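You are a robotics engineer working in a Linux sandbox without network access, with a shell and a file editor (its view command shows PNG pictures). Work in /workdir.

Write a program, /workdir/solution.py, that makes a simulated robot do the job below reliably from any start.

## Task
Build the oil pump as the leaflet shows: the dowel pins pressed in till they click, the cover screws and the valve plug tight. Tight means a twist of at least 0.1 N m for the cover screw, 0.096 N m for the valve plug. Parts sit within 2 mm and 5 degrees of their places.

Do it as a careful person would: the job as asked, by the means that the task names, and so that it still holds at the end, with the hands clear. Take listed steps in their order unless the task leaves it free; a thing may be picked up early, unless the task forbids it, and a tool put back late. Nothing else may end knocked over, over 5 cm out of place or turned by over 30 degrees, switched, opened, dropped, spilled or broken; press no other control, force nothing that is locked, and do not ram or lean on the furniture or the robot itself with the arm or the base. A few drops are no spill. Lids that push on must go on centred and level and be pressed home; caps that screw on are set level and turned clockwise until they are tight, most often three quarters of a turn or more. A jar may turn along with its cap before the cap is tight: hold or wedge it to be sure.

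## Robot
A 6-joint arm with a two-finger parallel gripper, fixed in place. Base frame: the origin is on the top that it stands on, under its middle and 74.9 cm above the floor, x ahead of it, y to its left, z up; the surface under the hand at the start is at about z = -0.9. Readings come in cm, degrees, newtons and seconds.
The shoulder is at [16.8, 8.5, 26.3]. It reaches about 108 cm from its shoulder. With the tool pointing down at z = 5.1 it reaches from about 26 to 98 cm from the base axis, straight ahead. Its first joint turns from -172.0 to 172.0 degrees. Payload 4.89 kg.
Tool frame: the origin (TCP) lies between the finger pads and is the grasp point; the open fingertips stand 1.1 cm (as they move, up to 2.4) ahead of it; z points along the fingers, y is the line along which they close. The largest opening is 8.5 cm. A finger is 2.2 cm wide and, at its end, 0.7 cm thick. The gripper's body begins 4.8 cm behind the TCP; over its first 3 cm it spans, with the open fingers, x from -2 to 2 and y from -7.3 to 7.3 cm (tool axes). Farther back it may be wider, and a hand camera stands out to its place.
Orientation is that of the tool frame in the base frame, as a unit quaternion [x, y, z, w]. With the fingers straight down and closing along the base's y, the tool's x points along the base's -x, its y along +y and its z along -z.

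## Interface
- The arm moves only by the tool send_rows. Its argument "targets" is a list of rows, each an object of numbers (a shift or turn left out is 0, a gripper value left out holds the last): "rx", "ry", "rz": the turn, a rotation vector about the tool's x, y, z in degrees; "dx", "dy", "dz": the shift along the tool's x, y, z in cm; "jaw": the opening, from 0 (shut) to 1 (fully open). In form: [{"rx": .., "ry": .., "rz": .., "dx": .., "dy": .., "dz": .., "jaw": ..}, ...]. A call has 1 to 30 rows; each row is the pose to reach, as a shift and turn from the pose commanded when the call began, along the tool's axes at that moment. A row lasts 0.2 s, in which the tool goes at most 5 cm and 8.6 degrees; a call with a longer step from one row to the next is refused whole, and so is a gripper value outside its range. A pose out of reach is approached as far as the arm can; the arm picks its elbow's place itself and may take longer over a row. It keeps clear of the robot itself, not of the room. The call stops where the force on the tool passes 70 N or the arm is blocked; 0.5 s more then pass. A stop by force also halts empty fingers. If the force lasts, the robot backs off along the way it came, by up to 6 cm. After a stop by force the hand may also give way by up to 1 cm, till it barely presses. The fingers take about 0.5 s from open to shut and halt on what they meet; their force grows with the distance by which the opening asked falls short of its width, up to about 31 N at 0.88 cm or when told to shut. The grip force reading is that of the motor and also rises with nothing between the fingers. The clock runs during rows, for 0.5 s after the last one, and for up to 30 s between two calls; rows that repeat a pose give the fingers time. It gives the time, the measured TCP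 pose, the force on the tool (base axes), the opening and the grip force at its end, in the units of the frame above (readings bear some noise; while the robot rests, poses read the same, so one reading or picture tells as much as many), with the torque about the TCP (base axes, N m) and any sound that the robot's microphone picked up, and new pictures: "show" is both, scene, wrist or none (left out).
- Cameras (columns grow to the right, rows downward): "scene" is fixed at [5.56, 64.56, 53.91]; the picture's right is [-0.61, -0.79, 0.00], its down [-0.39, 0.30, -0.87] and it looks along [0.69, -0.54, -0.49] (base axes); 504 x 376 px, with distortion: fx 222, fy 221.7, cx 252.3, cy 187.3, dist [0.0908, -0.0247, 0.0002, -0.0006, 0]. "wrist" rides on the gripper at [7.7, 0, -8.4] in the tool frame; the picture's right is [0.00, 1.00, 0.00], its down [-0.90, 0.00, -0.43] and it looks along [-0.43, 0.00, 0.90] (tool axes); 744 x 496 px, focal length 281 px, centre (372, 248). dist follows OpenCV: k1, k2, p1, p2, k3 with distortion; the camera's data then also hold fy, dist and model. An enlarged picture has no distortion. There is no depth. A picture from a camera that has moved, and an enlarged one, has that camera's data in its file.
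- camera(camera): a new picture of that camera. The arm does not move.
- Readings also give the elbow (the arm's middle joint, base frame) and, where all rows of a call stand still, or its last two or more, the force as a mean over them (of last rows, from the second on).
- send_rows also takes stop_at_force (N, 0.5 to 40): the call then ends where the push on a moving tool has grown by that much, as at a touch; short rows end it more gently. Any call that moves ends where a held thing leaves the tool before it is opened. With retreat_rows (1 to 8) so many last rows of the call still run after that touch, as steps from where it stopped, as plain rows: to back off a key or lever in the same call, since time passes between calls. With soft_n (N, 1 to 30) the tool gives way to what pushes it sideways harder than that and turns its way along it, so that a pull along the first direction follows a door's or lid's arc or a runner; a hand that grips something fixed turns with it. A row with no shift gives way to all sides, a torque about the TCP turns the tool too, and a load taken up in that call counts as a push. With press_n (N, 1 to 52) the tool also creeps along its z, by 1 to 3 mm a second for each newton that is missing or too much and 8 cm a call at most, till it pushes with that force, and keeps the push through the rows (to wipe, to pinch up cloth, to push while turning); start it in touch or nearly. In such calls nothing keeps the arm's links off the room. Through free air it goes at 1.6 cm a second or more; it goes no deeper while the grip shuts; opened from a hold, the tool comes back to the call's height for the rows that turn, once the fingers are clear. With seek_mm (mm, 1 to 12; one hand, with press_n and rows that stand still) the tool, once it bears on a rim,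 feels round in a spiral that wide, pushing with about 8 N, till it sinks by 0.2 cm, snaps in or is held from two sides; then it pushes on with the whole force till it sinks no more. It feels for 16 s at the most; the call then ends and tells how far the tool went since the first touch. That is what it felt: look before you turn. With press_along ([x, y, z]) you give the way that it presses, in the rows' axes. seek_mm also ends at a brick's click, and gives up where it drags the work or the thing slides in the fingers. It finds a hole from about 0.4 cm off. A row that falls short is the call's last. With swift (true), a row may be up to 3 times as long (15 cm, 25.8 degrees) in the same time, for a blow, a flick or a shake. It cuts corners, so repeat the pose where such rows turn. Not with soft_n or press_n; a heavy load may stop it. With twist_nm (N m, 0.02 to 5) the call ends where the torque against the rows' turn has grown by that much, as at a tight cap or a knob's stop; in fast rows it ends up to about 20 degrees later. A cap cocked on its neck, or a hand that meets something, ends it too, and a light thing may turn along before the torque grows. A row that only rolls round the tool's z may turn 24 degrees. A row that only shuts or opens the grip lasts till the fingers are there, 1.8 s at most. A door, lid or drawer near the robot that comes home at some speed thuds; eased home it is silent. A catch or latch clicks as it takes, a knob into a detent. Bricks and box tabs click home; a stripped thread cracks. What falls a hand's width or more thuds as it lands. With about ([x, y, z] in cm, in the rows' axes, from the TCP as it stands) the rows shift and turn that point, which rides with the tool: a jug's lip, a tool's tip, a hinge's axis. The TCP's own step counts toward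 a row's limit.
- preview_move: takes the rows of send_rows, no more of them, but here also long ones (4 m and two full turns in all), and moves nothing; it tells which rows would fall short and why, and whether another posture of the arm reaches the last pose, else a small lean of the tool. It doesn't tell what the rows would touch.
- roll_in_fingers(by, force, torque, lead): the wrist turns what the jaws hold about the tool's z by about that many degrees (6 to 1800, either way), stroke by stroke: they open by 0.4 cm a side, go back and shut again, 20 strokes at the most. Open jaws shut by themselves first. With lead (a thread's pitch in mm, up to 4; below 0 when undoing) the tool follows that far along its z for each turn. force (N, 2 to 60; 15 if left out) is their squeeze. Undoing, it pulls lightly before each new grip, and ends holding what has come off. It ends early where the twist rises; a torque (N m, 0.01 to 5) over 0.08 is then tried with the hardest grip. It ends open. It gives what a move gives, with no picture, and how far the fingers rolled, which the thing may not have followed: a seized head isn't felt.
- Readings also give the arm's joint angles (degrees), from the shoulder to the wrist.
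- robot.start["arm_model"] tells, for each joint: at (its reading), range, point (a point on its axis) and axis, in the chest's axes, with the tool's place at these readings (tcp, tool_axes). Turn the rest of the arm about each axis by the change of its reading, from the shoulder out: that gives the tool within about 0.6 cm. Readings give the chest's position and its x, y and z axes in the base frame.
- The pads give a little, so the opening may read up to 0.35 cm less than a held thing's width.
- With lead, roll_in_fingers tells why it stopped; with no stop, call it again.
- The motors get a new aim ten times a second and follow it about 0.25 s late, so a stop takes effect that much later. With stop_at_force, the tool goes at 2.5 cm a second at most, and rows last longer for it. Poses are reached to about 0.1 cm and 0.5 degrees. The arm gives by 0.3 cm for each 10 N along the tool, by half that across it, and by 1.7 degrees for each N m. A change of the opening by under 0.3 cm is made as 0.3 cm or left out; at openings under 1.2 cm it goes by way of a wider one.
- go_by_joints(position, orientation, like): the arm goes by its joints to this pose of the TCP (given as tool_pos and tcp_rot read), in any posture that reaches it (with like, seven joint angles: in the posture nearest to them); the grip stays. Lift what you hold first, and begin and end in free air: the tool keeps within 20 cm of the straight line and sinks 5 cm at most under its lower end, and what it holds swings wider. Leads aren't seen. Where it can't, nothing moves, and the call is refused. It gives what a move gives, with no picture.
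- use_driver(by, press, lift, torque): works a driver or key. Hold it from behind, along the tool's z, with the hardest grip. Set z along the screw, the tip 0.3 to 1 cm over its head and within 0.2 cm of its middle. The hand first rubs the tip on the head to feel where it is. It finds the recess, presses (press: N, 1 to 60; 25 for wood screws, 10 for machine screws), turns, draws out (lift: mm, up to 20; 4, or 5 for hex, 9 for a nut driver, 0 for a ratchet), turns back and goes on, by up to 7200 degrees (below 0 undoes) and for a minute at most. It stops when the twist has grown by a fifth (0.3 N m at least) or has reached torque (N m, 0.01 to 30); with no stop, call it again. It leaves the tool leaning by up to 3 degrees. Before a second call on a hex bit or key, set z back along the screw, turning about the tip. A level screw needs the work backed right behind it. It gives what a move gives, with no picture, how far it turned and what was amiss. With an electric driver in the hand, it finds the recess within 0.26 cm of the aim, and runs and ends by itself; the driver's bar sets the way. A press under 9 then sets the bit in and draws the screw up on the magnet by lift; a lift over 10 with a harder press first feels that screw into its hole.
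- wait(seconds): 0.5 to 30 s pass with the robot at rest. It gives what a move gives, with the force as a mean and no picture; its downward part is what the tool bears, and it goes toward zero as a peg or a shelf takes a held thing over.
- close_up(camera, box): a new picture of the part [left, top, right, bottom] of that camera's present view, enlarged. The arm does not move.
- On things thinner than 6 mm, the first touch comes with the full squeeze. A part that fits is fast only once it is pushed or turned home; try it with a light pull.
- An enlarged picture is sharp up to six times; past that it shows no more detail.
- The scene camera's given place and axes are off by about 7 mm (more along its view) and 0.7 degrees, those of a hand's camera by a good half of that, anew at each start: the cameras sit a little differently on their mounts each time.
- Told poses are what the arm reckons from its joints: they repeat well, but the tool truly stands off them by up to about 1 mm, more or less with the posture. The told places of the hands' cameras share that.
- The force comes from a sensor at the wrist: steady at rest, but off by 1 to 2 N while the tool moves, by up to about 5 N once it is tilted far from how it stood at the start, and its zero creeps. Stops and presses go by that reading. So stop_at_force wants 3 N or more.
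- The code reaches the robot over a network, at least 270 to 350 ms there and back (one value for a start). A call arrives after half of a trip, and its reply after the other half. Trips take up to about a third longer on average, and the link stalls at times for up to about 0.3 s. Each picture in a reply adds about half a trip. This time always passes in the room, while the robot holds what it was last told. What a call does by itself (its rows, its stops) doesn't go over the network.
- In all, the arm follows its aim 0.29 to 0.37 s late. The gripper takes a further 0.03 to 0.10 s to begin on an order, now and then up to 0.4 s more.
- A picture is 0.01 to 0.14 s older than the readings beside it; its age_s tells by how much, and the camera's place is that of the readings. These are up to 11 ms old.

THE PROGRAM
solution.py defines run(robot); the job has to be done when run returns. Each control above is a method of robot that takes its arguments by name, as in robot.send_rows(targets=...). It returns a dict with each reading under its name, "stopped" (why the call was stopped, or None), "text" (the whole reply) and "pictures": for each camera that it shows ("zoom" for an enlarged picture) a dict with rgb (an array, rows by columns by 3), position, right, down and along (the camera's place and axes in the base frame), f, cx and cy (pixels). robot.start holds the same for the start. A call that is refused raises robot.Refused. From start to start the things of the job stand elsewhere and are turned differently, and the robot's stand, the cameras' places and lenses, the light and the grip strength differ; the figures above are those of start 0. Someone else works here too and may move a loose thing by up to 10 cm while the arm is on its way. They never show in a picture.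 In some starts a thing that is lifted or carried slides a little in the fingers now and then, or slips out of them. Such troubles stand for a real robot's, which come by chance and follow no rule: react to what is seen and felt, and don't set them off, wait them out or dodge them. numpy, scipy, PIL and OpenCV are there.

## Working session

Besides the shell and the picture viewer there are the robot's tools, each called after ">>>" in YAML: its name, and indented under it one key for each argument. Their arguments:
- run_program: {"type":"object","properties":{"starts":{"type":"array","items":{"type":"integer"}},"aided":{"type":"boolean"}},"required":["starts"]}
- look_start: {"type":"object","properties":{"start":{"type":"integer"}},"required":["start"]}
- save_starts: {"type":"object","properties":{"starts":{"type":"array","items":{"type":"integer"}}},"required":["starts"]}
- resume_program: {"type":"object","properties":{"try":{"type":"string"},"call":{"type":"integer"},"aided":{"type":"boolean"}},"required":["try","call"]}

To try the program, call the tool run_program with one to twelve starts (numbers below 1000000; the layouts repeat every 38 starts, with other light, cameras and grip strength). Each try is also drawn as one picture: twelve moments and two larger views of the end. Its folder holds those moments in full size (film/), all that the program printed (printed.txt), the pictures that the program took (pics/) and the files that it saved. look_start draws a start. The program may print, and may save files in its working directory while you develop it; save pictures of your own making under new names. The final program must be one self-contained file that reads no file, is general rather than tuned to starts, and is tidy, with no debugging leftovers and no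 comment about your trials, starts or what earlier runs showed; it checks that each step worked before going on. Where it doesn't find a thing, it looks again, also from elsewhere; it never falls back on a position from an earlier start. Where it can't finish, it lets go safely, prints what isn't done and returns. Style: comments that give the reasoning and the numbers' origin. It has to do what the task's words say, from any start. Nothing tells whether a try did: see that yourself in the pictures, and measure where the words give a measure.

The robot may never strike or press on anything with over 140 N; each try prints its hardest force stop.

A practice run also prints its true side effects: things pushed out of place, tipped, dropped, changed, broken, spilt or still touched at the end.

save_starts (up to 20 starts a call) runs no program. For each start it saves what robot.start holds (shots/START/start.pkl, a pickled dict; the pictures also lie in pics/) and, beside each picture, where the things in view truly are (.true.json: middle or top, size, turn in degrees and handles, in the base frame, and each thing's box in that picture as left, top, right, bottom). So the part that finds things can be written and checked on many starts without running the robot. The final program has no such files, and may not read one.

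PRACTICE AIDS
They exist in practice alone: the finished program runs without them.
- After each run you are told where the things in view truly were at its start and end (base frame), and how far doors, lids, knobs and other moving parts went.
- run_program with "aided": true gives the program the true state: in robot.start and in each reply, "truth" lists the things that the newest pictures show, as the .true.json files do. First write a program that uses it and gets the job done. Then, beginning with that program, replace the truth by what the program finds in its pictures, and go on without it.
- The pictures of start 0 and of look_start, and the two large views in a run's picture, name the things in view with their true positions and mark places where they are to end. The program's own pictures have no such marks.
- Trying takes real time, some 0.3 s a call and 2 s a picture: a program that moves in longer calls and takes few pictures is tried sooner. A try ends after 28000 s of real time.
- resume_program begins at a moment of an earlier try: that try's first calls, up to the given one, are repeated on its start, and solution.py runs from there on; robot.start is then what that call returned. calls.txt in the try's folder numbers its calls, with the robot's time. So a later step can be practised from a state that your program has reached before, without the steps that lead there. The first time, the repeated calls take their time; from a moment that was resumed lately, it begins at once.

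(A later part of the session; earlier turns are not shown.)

>>> run_program:
  starts: [14039,24358,30938,16462,70693,73960,12471,21692,6205,26973,24591,64780]

```text
start 14039: the program ran to its end; ended at 1802 s after 854 calls; force stops 0; side effects: none; picture: runs/057_start14039/film.png
truly, at the start (base frame, cm): outer rotor middle [81.2, -27.9, 4.0], turned 134.0 degrees; inner rotor middle [67.4, -19.5, 2.8], turned 144.0 degrees; pump cover middle [67.2, -32.8, 1.3], turned -19.0 degrees; relief plunger middle [52.7, -21.6, 0.9], turned 77.0 degrees; relief spring middle [69.2, -0.5, 0.9], turned -46.0 degrees; dowel pin middle [51.6, -26.7, 0.3], turned -83.0 degrees; dowel pin middle [54.3, -12.7, 1.1], turned 91.0 degrees; cover screw middle [60.9, 15.0, 0.3], turned 167.0 degrees; valve plug middle [32.1, 15.9, 0.9], turned -161.0 degrees; leaflet middle [32.0, -24.6, 13.2], turned 131.0 degrees
truly, at the end (base frame, cm): pump cover middle [62.0, -12.9, 7.3], turned 129.0 degrees; dowel pin middle [63.3, -16.0, 6.0], turned -111.0 degrees; dowel pin middle [59.2, -10.9, 6.1], turned 173.0 degrees; cover screw middle [62.2, -8.7, 5.9], turned 6.0 degrees; cover screw middle [66.0, -13.6, 5.9], turned -35.0 degrees; cover screw middle [59.4, -14.9, 5.9], turned -93.0 degrees; valve plug middle [57.4, -6.2, 7.0], turned -172.0 degrees; stubby screwdriver middle [38.8, -4.1, 5.5], turned -131.0 degrees; screw block middle [47.4, 7.9, 0.7], turned 128.0 degrees; rotor block middle [79.7, -24.4, 1.3], turned 114.0 degrees; screwdriver stand middle [39.0, -3.9, 2.0], turned 134.0 degrees; leaflet middle [32.0, -24.6, 13.2], turned 131.0 degrees
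The pump is built.

start 24358: the program ran to its end; ended at 2166 s after 1058 calls; force stops 0; side effects: none; picture: runs/057_start24358/film.png
truly, at the start (base frame, cm): outer rotor middle [73.5, -28.9, 3.6], turned 143.0 degrees; inner rotor middle [46.1, -8.0, 2.4], turned -86.0 degrees; pump cover middle [58.0, -32.4, 1.0], turned 138.0 degrees; relief plunger middle [30.5, 8.3, 0.5], turned -161.0 degrees; relief spring middle [40.3, 1.8, 0.6], turned 131.0 degrees; dowel pin middle [60.7, 2.5, -0.1], turned -45.0 degrees; dowel pin middle [64.7, -8.9, 0.4], turned 41.0 degrees; cover screw middle [55.8, 28.5, -0.1], turned 174.0 degrees; cover screw middle [31.1, 21.6, -0.1], turned -179.0 degrees; cover screw middle [28.3, 19.6, -0.1], turned 87.0 degrees; valve plug middle [53.3, 16.6, 0.6], turned -84.0 degrees; screw block middle [42.2, 9.2, 0.4], turned 130.0 degrees; stubby screwdriver middle [33.5, -3.5, 5.1], turned -123.0 degrees; screwdriver stand middle [33.7, -3.2, 1.6], turned 142.0 degrees
truly, at the end (base frame, cm): pump cover middle [57.4, -11.1, 7.0], turned 131.0 degrees; dowel pin middle [58.8, -14.2, 5.7], turned -110.0 degrees; dowel pin middle [54.5, -9.2, 5.6], turned -50.0 degrees; cover screw middle [57.5, -7.0, 5.5], turned 56.0 degrees; cover screw middle [54.9, -13.2, 5.5], turned -175.0 degrees; cover screw middle [61.5, -11.7, 5.5], turned -3.0 degrees; valve plug middle [52.6, -4.6, 6.6], turned 10.0 degrees; stubby screwdriver middle [33.4, -3.4, 5.1], turned -122.0 degrees; screw block middle [42.2, 9.2, 0.4], turned 130.0 degrees; rotor block middle [71.4, -25.8, 1.0], turned 123.0 degrees; screwdriver stand middle [33.6, -3.1, 1.6], turned 142.0 degrees; leaflet middle [32.8, -36.0, 12.8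], turned 143.0 degrees
tightening the cover screws: the screwdriver cannot be seated as it is held
tightening the cover screws: the screwdriver cannot be seated as it is held
The pump is built.

start 30938: the program ran to its end; ended at 2034 s after 1010 calls; force stops 0; side effects: none; picture: runs/057_start30938/film.png
truly, at the start (base frame, cm): outer rotor middle [39.8, -6.1, 3.1], turned -38.0 degrees; inner rotor middle [47.7, -24.8, 1.9], turned -53.0 degrees; pump cover middle [52.3, 6.9, 0.5], turned -146.0 degrees; relief plunger middle [83.3, -51.0, 0.0], turned 88.0 degrees; relief spring middle [90.9, -24.3, 0.1], turned -116.0 degrees; dowel pin middle [62.2, -18.6, 0.2], turned -119.0 degrees; cover screw middle [73.6, -13.2, -0.6], turned 154.0 degrees; cover screw middle [69.8, -13.3, -0.6], turned 109.0 degrees; cover screw middle [50.1, -35.3, -0.6], turned -86.0 degrees; valve plug middle [64.2, -52.4, 0.1], turned 167.0 degrees; rotor block middle [41.8, -9.3, 0.5], turned -58.0 degrees; stubby screwdriver middle [76.6, -23.5, 4.6], turned 53.0 degrees
truly, at the end (base frame, cm): pump cover middle [54.9, -19.5, 6.5], turned -43.0 degrees; dowel pin middle [57.9, -21.0, 5.1], turned -41.0 degrees; dowel pin middle [53.1, -16.6, 5.1], turned 62.0 degrees; cover screw middle [57.0, -17.1, 5.0], turned 31.0 degrees; cover screw middle [55.2, -23.6, 5.0], turned -126.0 degrees; cover screw middle [50.7, -19.4, 5.0], turned -124.0 degrees; valve plug middle [60.4, -25.3, 6.1], turned -162.0 degrees; stubby screwdriver middle [76.6, -23.4, 4.6], turned 57.0 degrees; screwdriver stand middle [76.3, -23.7, 1.1], turned -42.0 degrees; screw block middle [72.4, -37.7, -0.1], turned -43.0 degrees; rotor block middle [41.8,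 -9.3, 0.5], turned -58.0 degrees; leaflet middle [81.0, 8.6, 12.3], turned -50.0 degrees
dowel pin 2: a move ended early: stopped in row 6: the held thing left the tool; the commanded pose is now the measured one
tightening the cover screws: a move ended early: stopped in row 4: the held thing left the tool; the commanded pose is now the measured one
The pump is built.

start 16462: the program ran to its end; ended at 1906 s after 906 calls; force stops 0; side effects: none; picture: runs/057_start16462/film.png
truly, at the start (base frame, cm): outer rotor middle [79.3, -29.5, 3.8], turned 177.0 degrees; inner rotor middle [57.2, 7.4, 2.6], turned 91.0 degrees; pump cover middle [54.2, -27.3, 1.1], turned -34.0 degrees; relief plunger middle [59.6, -7.5, 1.5], turned -24.0 degrees; relief spring middle [67.3, -5.4, 0.7], turned 109.0 degrees; dowel pin middle [52.2, -18.0, 0.1], turned -50.0 degrees; dowel pin middle [66.4, -0.3, 0.1], turned 109.0 degrees; cover screw middle [52.0, -3.2, 0.1], turned -102.0 degrees; cover screw middle [71.0, -9.2, 0.1], turned -23.0 degrees; cover screw middle [68.0, 9.3, 0.1], turned 83.0 degrees; valve plug middle [59.6, 17.7, 0.7], turned -65.0 degrees; stubby screwdriver middle [42.7, -14.5, 5.3], turned -126.0 degrees; leaflet middle [28.2, -36.3, 12.9], turned 127.0 degrees; screwdriver stand middle [42.9, -14.2, 1.8], turned 139.0 degrees; rotor block middle [75.8, -28.0, 1.1], turned 157.0 degrees
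truly, at the end (base frame, cm): pump cover middle [60.0, -13.7, 7.1], turned 136.0 degrees; dowel pin middle [57.0, -12.1, 5.8], turned -178.0 degrees; dowel pin middle [61.7, -16.6, 5.8], turned -113.0 degrees; cover screw middle [57.8, -15.9, 5.7], turned 152.0 degrees; cover screw middle [64.2, -13.8, 5.7], turned -144.0 degrees; cover screw middle [59.7, -9.5, 5.7], turned 98.0 degrees; valve plug middle [54.6, -7.6, 6.8], turned 76.0 degrees; stubby screwdriver middle [42.6, -14.5, 5.3], turned -126.0 degrees; screwdriver stand middle [42.9, -14.2, 1.8], turned 139.0 degrees; screw block middle [42.9, 5.1, 0.5], turned 136.0 degrees; rotor block middle [75.8, -28.0, 1.1], turned 157.0 degrees
setting cover screw 1: the jaws did not close on the cover screw
The pump is built.

start 70693: the program ran to its end; ended at 1913 s after 905 calls; force stops 0; side effects: none; picture: runs/057_start70693/film.png
truly, at the start (base frame, cm): outer rotor middle [72.9, -20.6, 3.6], turned -157.0 degrees; inner rotor middle [59.7, -32.7, 2.4], turned -87.0 degrees; pump cover middle [74.6, -37.9, 1.0], turned 156.0 degrees; dowel pin middle [50.7, -11.0, -0.1], turned -82.0 degrees; dowel pin middle [55.5, -20.4, 0.7], turned -171.0 degrees; cover screw middle [46.1, -33.3, -0.1], turned -35.0 degrees; valve plug middle [21.7, -33.3, 0.6], turned -42.0 degrees; rotor block middle [69.1, -20.8, 1.0], turned -177.0 degrees
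truly, at the end (base frame, cm): pump cover middle [48.6, -22.4, 7.0], turned 176.0 degrees; dowel pin middle [45.3, -23.1, 5.7], turned -137.0 degrees; dowel pin middle [51.8, -23.5, 5.7], turned -10.0 degrees; cover screw middle [45.6, -19.4, 5.5], turned 161.0 degrees; cover screw middle [51.8, -19.8, 5.5], turned 6.0 degrees; cover screw middle [48.4, -25.6, 5.5], turned -157.0 degrees; valve plug middle [40.5, -21.3, 6.6], turned 177.0 degrees; stubby screwdriver middle [34.5, -40.2, 5.1], turned -87.0 degrees; screwdriver stand middle [34.5, -39.8, 1.6], turned 173.0 degrees; rotor block middle [69.1, -20.8, 1.0], turned -177.0 degrees; screw block middle [23.4, -19.2, 0.4], turned 176.0 degrees; leaflet middle [37.3, -58.2, 12.8], turned 174.0 degrees
The pump is built.

start 73960: the program ran to its end; ended at 1728 s after 840 calls; force stops 0; side effects: none; picture: runs/057_start73960/film.png
truly, at the start (base frame, cm): outer rotor middle [42.1, -77.9, 3.3], turned 76.0 degrees; inner rotor middle [49.8, -56.7, 2.1], turned -33.0 degrees; pump cover middle [17.4, -64.6, 0.7], turned 150.0 degrees; relief plunger middle [52.3, -46.3, 0.3], turned -24.0 degrees; relief spring middle [46.9, -15.7, 0.3], turned 109.0 degrees; cover screw middle [51.6, -32.9, -0.3], turned 31.0 degrees; cover screw middle [57.7, -54.6, -0.3], turned 95.0 degrees; valve plug middle [44.0, -53.6, 1.1], turned 29.0 degrees; screw block middle [41.9, -31.9, 0.1], turned 84.0 degrees; stubby screwdriver middle [30.0, -34.2, 4.9], turned 179.0 degrees; screwdriver stand middle [30.3, -34.2, 1.4], turned 84.0 degrees
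truly, at the end (base frame, cm): pump cover middle [37.8, -56.9, 6.7], turned 84.0 degrees; dowel pin middle [37.2, -53.6, 5.4], turned 109.0 degrees; dowel pin middle [36.6, -60.1, 5.3], turned -156.0 degrees; cover screw middle [34.7, -56.6, 5.2], turned -133.0 degrees; cover screw middle [40.3, -60.3, 5.2], turned 167.0 degrees; cover screw middle [40.9, -54.1, 5.2], turned -34.0 degrees; valve plug middle [39.2, -48.9, 6.3], turned 24.0 degrees; stubby screwdriver middle [29.9, -34.1, 4.9], turned 179.0 degrees; rotor block middle [44.3, -74.7, 0.7], turned 56.0 degrees; screwdriver stand middle [30.3, -34.2, 1.4], turned 84.0 degrees; screw block middle [41.9, -31.9, 0.1], turned 84.0 degrees
The pump is built.

start 12471: the program ran to its end; ended at 1976 s after 936 calls; force stops 0; side effects: none; picture: runs/057_start12471/film.png
truly, at the start (base frame, cm): outer rotor middle [86.0, -22.9, 3.4], turned 174.0 degrees; inner rotor middle [81.3, -36.5, 2.2], turned 12.0 degrees; pump cover middle [63.0, -35.0, 0.7], turned -59.0 degrees; relief plunger middle [57.2, -8.8, 1.1], turned -53.0 degrees; relief spring middle [56.9, -25.4, 0.3], turned -8.0 degrees; dowel pin middle [72.6, 17.0, -0.3], turned -69.0 degrees; dowel pin middle [58.4, -20.6, -0.3], turned 102.0 degrees; cover screw middle [67.6, -0.3, -0.3], turned 158.0 degrees; valve plug middle [54.1, -12.8, 0.3], turned 18.0 degrees; leaflet middle [35.0, -34.0, 12.6], turned 131.0 degrees; stubby screwdriver middle [43.7, -9.1, 4.9], turned -123.0 degrees; screwdriver stand middle [43.9, -8.8, 1.4], turned 142.0 degrees; rotor block middle [82.5, -21.3, 0.7], turned 154.0 degrees
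truly, at the end (base frame, cm): pump cover middle [65.6, -11.3, 6.7], turned 132.0 degrees; dowel pin middle [62.7, -9.5, 5.5], turned 140.0 degrees; dowel pin middle [67.1, -14.3, 5.4], turned -176.0 degrees; cover screw middle [63.2, -13.5, 5.3], turned 90.0 degrees; cover screw middle [65.6, -7.1, 5.3], turned 35.0 degrees; cover screw middle [69.7, -11.7, 5.3], turned -24.0 degrees; valve plug middle [60.6, -4.9, 6.4], turned 13.0 degrees; stubby screwdriver middle [43.6, -9.1, 4.9], turned -130.0 degrees; rotor block middle [82.5, -21.3, 0.7], turned 154.0 degrees; screw block middle [49.8, 8.5, 0.1], turned 132.0 degrees; screwdriver stand middle [43.7, -8.7, 1.4], turned 142.0 degrees
dowel pin 2: a move ended early: stopped in row 18: the held thing left the tool; the commanded pose is now the measured one
The pump is built.

start 21692: the program ran to its end; ended at 2130 s after 1040 calls; force stops 0; side effects: none; picture: runs/057_start21692/film.png
truly, at the start (base frame, cm): outer rotor middle [73.4, -22.7, 3.3], turned -178.0 degrees; inner rotor middle [59.3, -49.0, 2.1], turned -46.0 degrees; pump cover middle [51.4, -38.1, 0.7], turned 101.0 degrees; relief plunger middle [42.5, -46.3, 0.2], turned -163.0 degrees; relief spring middle [14.1, -30.3, 0.3], turned 27.0 degrees; dowel pin middle [40.5, -41.8, -0.4], turned -43.0 degrees; dowel pin middle [46.4, -19.1, -0.4], turned 72.0 degrees; cover screw middle [40.0, -18.2, -0.4], turned 67.0 degrees; cover screw middle [47.5, -12.7, -0.4], turned 105.0 degrees; cover screw middle [9.4, -25.4, -0.4], turned 157.0 degrees; valve plug middle [40.5, -37.1, 0.3], turned 77.0 degrees
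truly, at the end (base frame, cm): pump cover middle [49.0, -26.8, 6.7], turned 174.0 degrees; dowel pin middle [52.1, -28.0, 5.4], turned -6.0 degrees; dowel pin middle [45.6, -27.4, 5.5], turned 161.0 degrees; cover screw middle [52.3, -24.3, 5.2], turned 180.0 degrees; cover screw middle [48.6, -29.9, 5.2], turned 151.0 degrees; cover screw middle [46.1, -23.7, 5.2], turned -177.0 degrees; valve plug middle [41.0, -25.4, 6.3], turned -126.0 degrees; stubby screwdriver middle [27.6, -39.4, 4.9], turned -114.0 degrees; screwdriver stand middle [27.7, -39.0, 1.3], turned 150.0 degrees; screw block middle [24.0, -22.7, 0.1], turned 174.0 degrees; rotor block middle [69.8, -21.5, 0.7], turned 162.0 degrees; leaflet middle [48.7, -65.6, 12.5], turned 165.0 degrees
setting cover screw 2: the jaws did not close on the cover screw
The pump is built.

start 6205: the program ran to its end; ended at 1926 s after 909 calls; force stops 0; side effects: none; picture: runs/057_start6205/film.png
truly, at the start (base frame, cm): outer rotor middle [60.7, -70.9, 3.2], turned 121.0 degrees; inner rotor middle [41.6, -42.6, 2.0], turned 170.0 degrees; pump cover middle [46.5, -70.3, 0.6], turned -21.0 degrees; relief plunger middle [44.3, -7.6, 0.1], turned 65.0 degrees; relief spring middle [65.5, -45.0, 0.2], turned 53.0 degrees; dowel pin middle [61.8, -23.7, -0.5], turned -100.0 degrees; dowel pin middle [40.8, -35.8, -0.5], turned -17.0 degrees; cover screw middle [30.6, -47.3, -0.5], turned -130.0 degrees; cover screw middle [55.0, -49.5, 0.3], turned 55.0 degrees; valve plug middle [36.9, -25.1, 0.2], turned 102.0 degrees; screw block middle [48.3, -23.5, 0.0], turned 95.0 degrees; stubby screwdriver middle [32.3, -37.8, 4.8], turned -179.0 degrees; screwdriver stand middle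 [32.6, -37.8, 1.2], turned 86.0 degrees
truly, at the end (base frame, cm): pump cover middle [49.0, -48.9, 6.6], turned 95.0 degrees; cover screw middle [51.5, -45.5, 5.1], turned 43.0 degrees; valve plug middle [48.8, -40.8, 6.2], turned 95.0 degrees; stubby screwdriver middle [32.3, -37.7, 4.8], turned 175.0 degrees; rotor block middle [60.0, -67.1, 0.6], turned 101.0 degrees; screwdriver stand middle [32.6, -37.7, 1.2], turned 86.0 degrees; screw block middle [48.3, -23.5, 0.0], turned 95.0 degrees; leaflet middle [15.3, -42.4, 12.4], turned 96.0 degrees
The pump is built.

start 26973: the program ran to its end; ended at 2619 s after 1504 calls; force stops 0; side effects: none; picture: runs/057_start26973/film.png
truly, at the start (base frame, cm): outer rotor middle [81.6, -7.3, 3.7], turned 144.0 degrees; inner rotor middle [54.4, -4.7, 2.5], turned 98.0 degrees; pump cover middle [64.3, -12.0, 1.1], turned -18.0 degrees; relief plunger middle [48.4, -10.6, 0.6], turned 149.0 degrees; relief spring middle [62.2, 24.8, 0.7], turned 0.0 degrees; dowel pin middle [67.0, 12.4, 0.0], turned -100.0 degrees; cover screw middle [29.9, 8.3, 0.0], turned -133.0 degrees; cover screw middle [47.4, 6.6, 0.0], turned -89.0 degrees; cover screw middle [53.5, 26.4, 0.0], turned 132.0 degrees; valve plug middle [65.7, 17.3, 0.7], turned -51.0 degrees; screw block middle [44.3, 18.7, 0.5], turned 140.0 degrees; stubby screwdriver middle [36.6, 3.1, 5.3], turned -134.0 degrees
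truly, at the end (base frame, cm): pump cover middle [62.8, 1.3, 7.1], turned 140.0 degrees; dowel pin middle [59.7, 2.7, 5.7], turned 139.0 degrees; dowel pin middle [64.7, -1.5, 5.7], turned -113.0 degrees; cover screw middle [60.7, -1.1, 5.6], turned 146.0 degrees; cover screw middle [62.1, 5.5, 5.6], turned 0.0 degrees; cover screw middle [66.9, 1.5, 5.6], turned -27.0 degrees; valve plug middle [56.9, 7.0, 6.7], turned -40.0 degrees; rotor block middle [79.5, -4.1, 1.1], turned 124.0 degrees; stubby screwdriver middle [37.0, 3.6, 5.3], turned 44.0 degrees; screw block middle [44.3, 18.7, 0.5], turned 140.0 degrees; screwdriver stand middle [36.8, 3.4, 1.7], turned 131.0 degrees; leaflet middle [42.0, -27.2, 12.9], turned 143.0 degrees
dowel pin 2: a move ended early: stopped in row 11: the held thing left the tool; the commanded pose is now the measured one
The pump is built.

start 24591: the program ran to its end; ended at 2206 s after 1090 calls; force stops 0; side effects: none; picture: runs/057_start24591/film.png
truly, at the start (base frame, cm): outer rotor middle [81.7, -28.4, 3.3], turned 124.0 degrees; inner rotor middle [59.6, -6.0, 1.2], turned -154.0 degrees; pump cover middle [54.8, -28.1, 0.7], turned 34.0 degrees; relief plunger middle [61.5, 1.3, -0.1], turned -139.0 degrees; relief spring middle [40.1, -0.1, 0.3], turned -167.0 degrees; dowel pin middle [43.8, 5.4, -0.4], turned 90.0 degrees; dowel pin middle [70.6, 0.5, -0.4], turned 0.0 degrees; cover screw middle [80.3, -5.7, -0.4], turned 30.0 degrees; cover screw middle [54.1, -14.4, -0.4], turned 158.0 degrees; valve plug middle [52.2, 25.0, 0.3], turned 89.0 degrees; stubby screwdriver middle [44.8, -9.3, 4.8], turned -139.0 degrees; leaflet middle [35.6, -33.1, 12.5], turned 131.0 degrees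; screwdriver stand middle [45.1, -9.1, 1.3], turned 126.0 degrees; rotor block middle [80.8, -24.7, 0.7], turned 104.0 degrees; screw block middle [52.6, 9.2, 0.1], turned 129.0 degrees
truly, at the end (base frame, cm): pump cover middle [67.3, -11.4, 6.7], turned 129.0 degrees; relief plunger middle [56.5, -24.1, -0.1], turned 180.0 degrees; relief spring middle [40.1, -0.1, 0.3], turned -167.0 degrees; dowel pin middle [68.7, -14.5, 5.3], turned -75.0 degrees; dowel pin middle [64.6, -9.5, 5.4], turned 126.0 degrees; cover screw middle [71.5, -12.1, 5.2], turned -36.0 degrees; cover screw middle [64.9, -13.4, 5.2], turned -107.0 degrees; cover screw middle [67.5, -7.3, 5.2], turned 33.0 degrees; valve plug middle [52.2, 25.0, 0.3], turned 89.0 degrees; stubby screwdriver middle [44.6, -9.2, 4.8], turned -139.0 degrees; leaflet middle [35.6, -33.1, 12.5], turned 131.0 degrees; screwdriver stand middle [44.9, -8.9, 1.3], turned 126.0 degrees; rotor block middle [80.8, -24.7, 0.7], turned 104.0 degrees; screw block middle [52.6, 9.2, 0.1], turned 129.0 degrees
Stopped, as the relief plunger cannot be taken the right way round. Not done: the relief plunger, the relief spring, the valve plug.

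start 64780: the program ran to its end; ended at 2034 s after 929 calls; force stops 0; side effects: none; picture: runs/057_start64780/film.png
truly, at the start (base frame, cm): outer rotor middle [31.7, -10.9, 3.9], turned -16.0 degrees; inner rotor middle [38.5, -23.8, 2.7], turned -118.0 degrees; pump cover middle [42.9, 0.9, 1.3], turned 135.0 degrees; relief plunger middle [73.3, -31.6, 0.8], turned 34.0 degrees; relief spring middle [45.2, -32.3, 0.9], turned -163.0 degrees; dowel pin middle [54.6, -2.5, 0.2], turned -67.0 degrees; dowel pin middle [48.5, -15.4, 1.0], turned -135.0 degrees; cover screw middle [32.4, -34.4, 0.2], turned 141.0 degrees; cover screw middle [73.3, -53.2, 0.2], turned 2.0 degrees; cover screw middle [41.7, -29.8, 0.2], turned -41.0 degrees; leaflet middle [66.0, 7.9, 13.1], turned -43.0 degrees; rotor block middle [34.8, -13.1, 1.3], turned -36.0 degrees; stubby screwdriver middle [63.8, -15.6, 5.5], turned 26.0 degrees; screwdriver stand middle [63.5, -15.7, 1.9], turned -69.0 degrees; assembly lube tub middle [36.1, 43.2, 4.7], turned -30.0 degrees
truly, at the end (base frame, cm): pump cover middle [48.1, -21.9, 7.3], turned -38.0 degrees; dowel pin middle [46.0, -19.3, 5.9], turned 95.0 degrees; dowel pin middle [51.2, -23.3, 6.0], turned 9.0 degrees; cover screw middle [50.0, -19.5, 5.8], turned 39.0 degrees; cover screw middle [43.9, -22.3, 5.8], turned 169.0 degrees; cover screw middle [48.8, -26.1, 5.8], turned -158.0 degrees; valve plug middle [54.0, -27.5, 6.9], turned -158.0 degrees; stubby screwdriver middle [63.7, -15.5, 5.5], turned 25.0 degrees; rotor block middle [34.8, -13.1, 1.3], turned -36.0 degrees; screwdriver stand middle [63.4, -15.6, 1.9], turned -69.0 degrees; screw block middle [66.9, -38.9, 0.7], turned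 -38.0 degrees; leaflet middle [66.0, 7.9, 13.1], turned -43.0 degrees
The pump is built.
```

```bash
cd /workdir; grep -n "" runs/057_start24591/log.txt | sed -n '/STEP the relief plunger/,$p' | cut -c1-220
```

```text
135:[703 1536] STEP the relief plunger
136:[712 1547]  locate relief plunger True 0.81 [13.61 -2.91 -5.34] t89.3 h2 y2.4 moved 0.03
137:[713 1547]  grasp w1.4 open2.9 lean115 tilt24 cam0.4 tipmid [-0.02  0.    0.67]
138:[718 1564]    hover [ 0.01 -0.01  0.09] 0.92
139:[722 1570]    in hand [ 0.01 -0.01 -0.01] [ 0.  1. -0.] 0.76 1.36
140:[726 1583]    feel True [ 0.1  -0.03  0.6 ] F[0.1, 0.2, 2.0] Tz-0.03 o1.36 
141:[728 1587]  laid [-3.39 17.18 -5.21] t90.5 h141 y-48.2
142:[738 1597]  locate relief plunger True 0.76 [-3.35 17.17 -5.35] t89.0 h-39 y-39.1 moved 0.14
143:[740 1597]  grasp w2.0 open3.5 lean90 tilt1 cam0.0 tipmid [ 0.59 -0.   -0.  ]
144:[745 1614]    hover [ 0.06 -0.01  0.07] 0.89
145:[749 1620]    in hand [ 0.09  0.02 -0.07] [-0.  0.  1.] 0.85 2.01
146:[751 1627]    feel True [-0.01 -0.01  0.6 ] F[-0.2, -0.2, 0.7] Tz0.0 o2.01 
147:[753 1630]  laid [-3.06 16.96 -5.22] t89.9 h-40 y-109.1
148:[763 1644]  locate relief plunger True 0.78 [-2.96 17.06 -5.35] t90.1 h-39 y-150.4 moved 0.20
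149:[765 1644]  grasp w2.0 open3.5 lean90 tilt0 cam0.0 tipmid [ 0.59 -0.   -0.  ]
150:[769 1655]    hover [ 0.06 -0.    0.08] 0.90
151:[773 1661]    in hand [ 0.07 -0.01 -0.03] [ 0. -0.  0.] 0.86 2.01
152:[775 1667]    feel True [ 0.04 -0.01  0.58] F[0.1, 0.1, 0.5] Tz0.01 o2.01 
153:[777 1671]  laid [-3.07 16.95 -5.23] t90.0 h-39 y-126.2
154:[787 1685]  locate relief plunger True 0.76 [-3.   17.06 -5.38] t89.9 h-39 y-38.9 moved 0.20
155:[789 1685]  grasp w2.0 open3.5 lean90 tilt0 cam0.0 tipmid [ 0.59 -0.   -0.  ]
156:[793 1696]    hover [0.03 0.04 0.08] 0.90
157:[797 1702]    in hand [ 0.04 -0.02 -0.04] [ -0. -34.   0.] 0.85 2.01
158:[799 1708]    feel True [0.05 0.   0.55] F[0.4, -0.2, 0.9] Tz0.01 o2.01 
159:[801 1712]  laid [-3.03 16.94 -5.27] t90.2 h-39 y51.1
160:[811 1726]  locate relief plunger True 0.78 [-3.03 17.   -5.35] t90.1 h-39 y140.5 moved 0.11
161:[813 1726]  grasp w2.0 open3.5 lean90 tilt0 cam0.0 tipmid [ 0.59 -0.   -0.  ]
162:[817 1737]    hover [0.06 0.02 0.06] 0.89
163:[821 1743]    in hand [ 0.01  0.02 -0.07] [ 0. 11.  0.] 0.86 2.01
164:[823 1750]    feel True [ 0.04 -0.06  0.58] F[-0.6, -0.5, 0.2] Tz0.02 o2.01 
165:[825 1753]  laid [-3.08 17.01 -5.24] t89.5 h-39 y-126.5
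166:[835 1767]  locate relief plunger True 0.76 [-3.03 17.08 -5.34] t90.3 h-39 y141.0 moved 0.13
167:[837 1767]  grasp w2.0 open3.5 lean90 tilt0 cam0.0 tipmid [ 0.59 -0.   -0.  ]
168:[841 1778]    hover [0.06 0.   0.06] 0.91
169:[845 1784]    in hand [ 0.02  0.03 -0.03] [ 0. -0. -0.] 0.85 2.01
170:[847 1791]    feel True [ 0.03 -0.06  0.59] F[0.0, -0.1, 0.5] Tz0.03 o2.01 
171:[849 1794]  laid [-3.11 17.   -5.23] t89.9 h-39 y-79.9
172:[859 1808]  locate relief plunger True 0.77 [-3.02 17.05 -5.35] t89.8 h-39 y-39.1 moved 0.16
173:[861 1808]  grasp w2.0 open3.5 lean90 tilt0 cam0.0 tipmid [ 0.59 -0.   -0.  ]
174:[865 1819]    hover [ 0.07 -0.01  0.08] 0.90
175:[869 1825]    in hand [ 0.06  0.02 -0.04] [ 1. -0. -0.] 0.85 2.01
176:[871 1831]    feel True [0.07 0.01 0.56] F[-0.5, 0.0, 1.4] Tz-0.01 o2.01 
177:[873 1835]  laid [-3.09 16.92 -5.26] t89.6 h-39 y-39.0
178:[883 1849]  locate relief plunger True 0.80 [-3.   17.01 -5.35] t90.1 h-39 y142.0 moved 0.16
179:[885 1849]  grasp w2.0 open3.5 lean90 tilt0 cam0.0 tipmid [ 0.59 -0.   -0.  ]
180:[889 1860]    hover [ 0.05 -0.01  0.07] 0.91
181:[893 1866]    in hand [ 0.05  0.02 -0.05] [ 1. -0.  0.] 0.86 2.01
182:[895 1872]    feel True [ 0.01 -0.03  0.59] F[-0.5, 0.0, 0.9] Tz-0.01 o2.01 
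183:[897 1876]  laid [-3.11 16.92 -5.22] t89.1 h-39 y-24.0
184:[907 1890]  locate relief plunger True 0.77 [-3.06 17.   -5.39] t89.8 h-39 y5.8 moved 0.19
185:[909 1890]  grasp w2.0 open3.5 lean90 tilt0 cam0.0 tipmid [ 0.59 -0.   -0.  ]
186:[913 1902]    hover [0.06 0.01 0.11] 0.91
187:[917 1907]    in hand [ 0.01  0.03 -0.02] [-0.  0.  0.] 0.85 2.01
188:[919 1914]    feel True [0.02 0.   0.57] F[-0.7, -0.3, 0.7] Tz0.02 o2.01 
189:[921 1917]  laid [-3.06 16.97 -5.24] t90.3 h-39 y-167.8
190:[931 1931]  locate relief plunger True 0.77 [-3.01 17.01 -5.34] t90.1 h-39 y141.4 moved 0.12
191:[933 1931]  grasp w2.0 open3.5 lean90 tilt0 cam0.0 tipmid [ 0.59 -0.   -0.  ]
192:[937 1942]    hover [0.06 0.01 0.08] 0.90
193:[941 1948]    in hand [ 0.09 -0.   -0.08] [ 0. 19. -0.] 0.86 2.01
194:[943 1955]    feel True [ 0.03 -0.03  0.65] F[-0.1, -0.1, 0.5] Tz0.02 o2.01 
195:[945 1958]  laid [-3.13 16.88 -5.16] t89.5 h-39 y-127.4
196:[955 1972]  locate relief plunger True 0.76 [-3.04 17.01 -5.38] t88.9 h-39 y-38.8 moved 0.27
197:[957 1972]  grasp w2.0 open3.5 lean90 tilt1 cam0.0 tipmid [ 0.59 -0.   -0.  ]
198:[961 1983]    hover [ 0.06 -0.01  0.1 ] 0.90
199:[965 1989]    in hand [ 0.05  0.02 -0.02] [-0. 21.  0.] 0.85 2.01
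200:[967 1995]    feel True [0.03 0.03 0.56] F[0.0, -0.4, 0.5] Tz0.01 o2.01 
201:[969 1999]  laid [-3.02 16.95 -5.26] t89.9 h-39 y-129.2
202:[979 2013]  locate relief plunger True 0.76 [-2.93 16.99 -5.36] t90.2 h-39 y141.1 moved 0.14
203:[981 2013]  grasp w2.0 open3.5 lean90 tilt0 cam0.0 tipmid [ 0.59 -0.   -0.  ]
204:[985 2024]    hover [ 0.05 -0.03  0.07] 0.91
205:[989 2030]    in hand [0.01 0.   0.09] [ -0. -35.  -0.] 0.72 2.01
206:[991 2037]    feel True [ 0.07 -0.02  0.47] F[-0.4, -0.2, 0.7] Tz0.02 o2.01 
207:[993 2040]  laid [-3.03 17.   -5.35] t90.0 h-39 y51.3
208:[1003 2054]  locate relief plunger True 0.73 [-3.01 17.   -5.36] t89.6 h-39 y50.3 moved 0.03
209:[1005 2054]  grasp w2.0 open3.5 lean90 tilt0 cam0.0 tipmid [ 0.59 -0.   -0.  ]
210:[1009 2064]    hover [ 0.05 -0.01  0.09] 0.89
211:[1013 2071]    in hand [ 0.08  0.02 -0.06] [0. 3. 0.] 0.85 2.01
212:[1015 2077]    feel True [ 0.03 -0.04  0.6 ] F[0.4, 0.0, 1.6] Tz0.01 o2.01 
213:[1017 2080]  laid [-3.11 16.94 -5.22] t89.7 h-40 y-124.0
214:[1027 2094]  locate relief plunger True 0.74 [-3.02 17.02 -5.38] t89.3 h-39 y-39.0 moved 0.20
215:[1029 2094]  grasp w2.0 open3.5 lean90 tilt1 cam0.0 tipmid [ 0.59 -0.   -0.  ]
216:[1033 2105]    hover [0.03 0.02 0.08] 0.89
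217:[1037 2111]    in hand [ 0.08 -0.01 -0.08] [-0. 37.  0.] 0.87 2.01
218:[1039 2118]    feel True [0.04 0.05 0.58] F[0.4, -0.3, 0.4] Tz0.01 o2.01 
219:[1041 2121]  laid [-3.05 16.84 -5.24] t89.9 h-39 y-128.9
220:[1051 2135]  locate relief plunger True 0.77 [-3.   16.94 -5.36] t90.1 h-39 y-129.0 moved 0.17
221:[1053 2135]  grasp w2.0 open3.5 lean90 tilt0 cam0.0 tipmid [ 0.59 -0.   -0.  ]
222:[1057 2146]    hover [0.07 0.01 0.07] 0.90
223:[1061 2152]    in hand [ 0.02 -0.02 -0.02] [ -0. -33.   0.] 0.86 2.01
224:[1063 2159]    feel True [ 0.04 -0.03  0.56] F[0.4, 0.4, 0.4] Tz0.0 o2.01 
225:[1065 2162]  laid [-3.1  16.9  -5.26] t90.2 h-39 y50.9
226:[1075 2176]  locate relief plunger True 0.77 [-3.05 16.98 -5.34] t90.2 h-39 y51.2 moved 0.12
227:[1077 2176]  grasp w2.0 open3.5 lean90 tilt0 cam0.0 tipmid [ 0.59 -0.   -0.  ]
228:[1081 2187]    hover [0.08 0.   0.07] 0.90
229:[1085 2194]    in hand [ 0.05 -0.01 -0.03] [ -0. -34.   0.] 0.85 2.01
230:[1087 2200]    feel True [0.08 0.01 0.58] F[-0.3, 0.3, 1.2] Tz0.0 o2.01 
231:[1089 2203]  laid [-3.03 16.93 -5.24] t90.2 h-39 y50.8
232:[1090 2205] END cpu 111 MB 483
```

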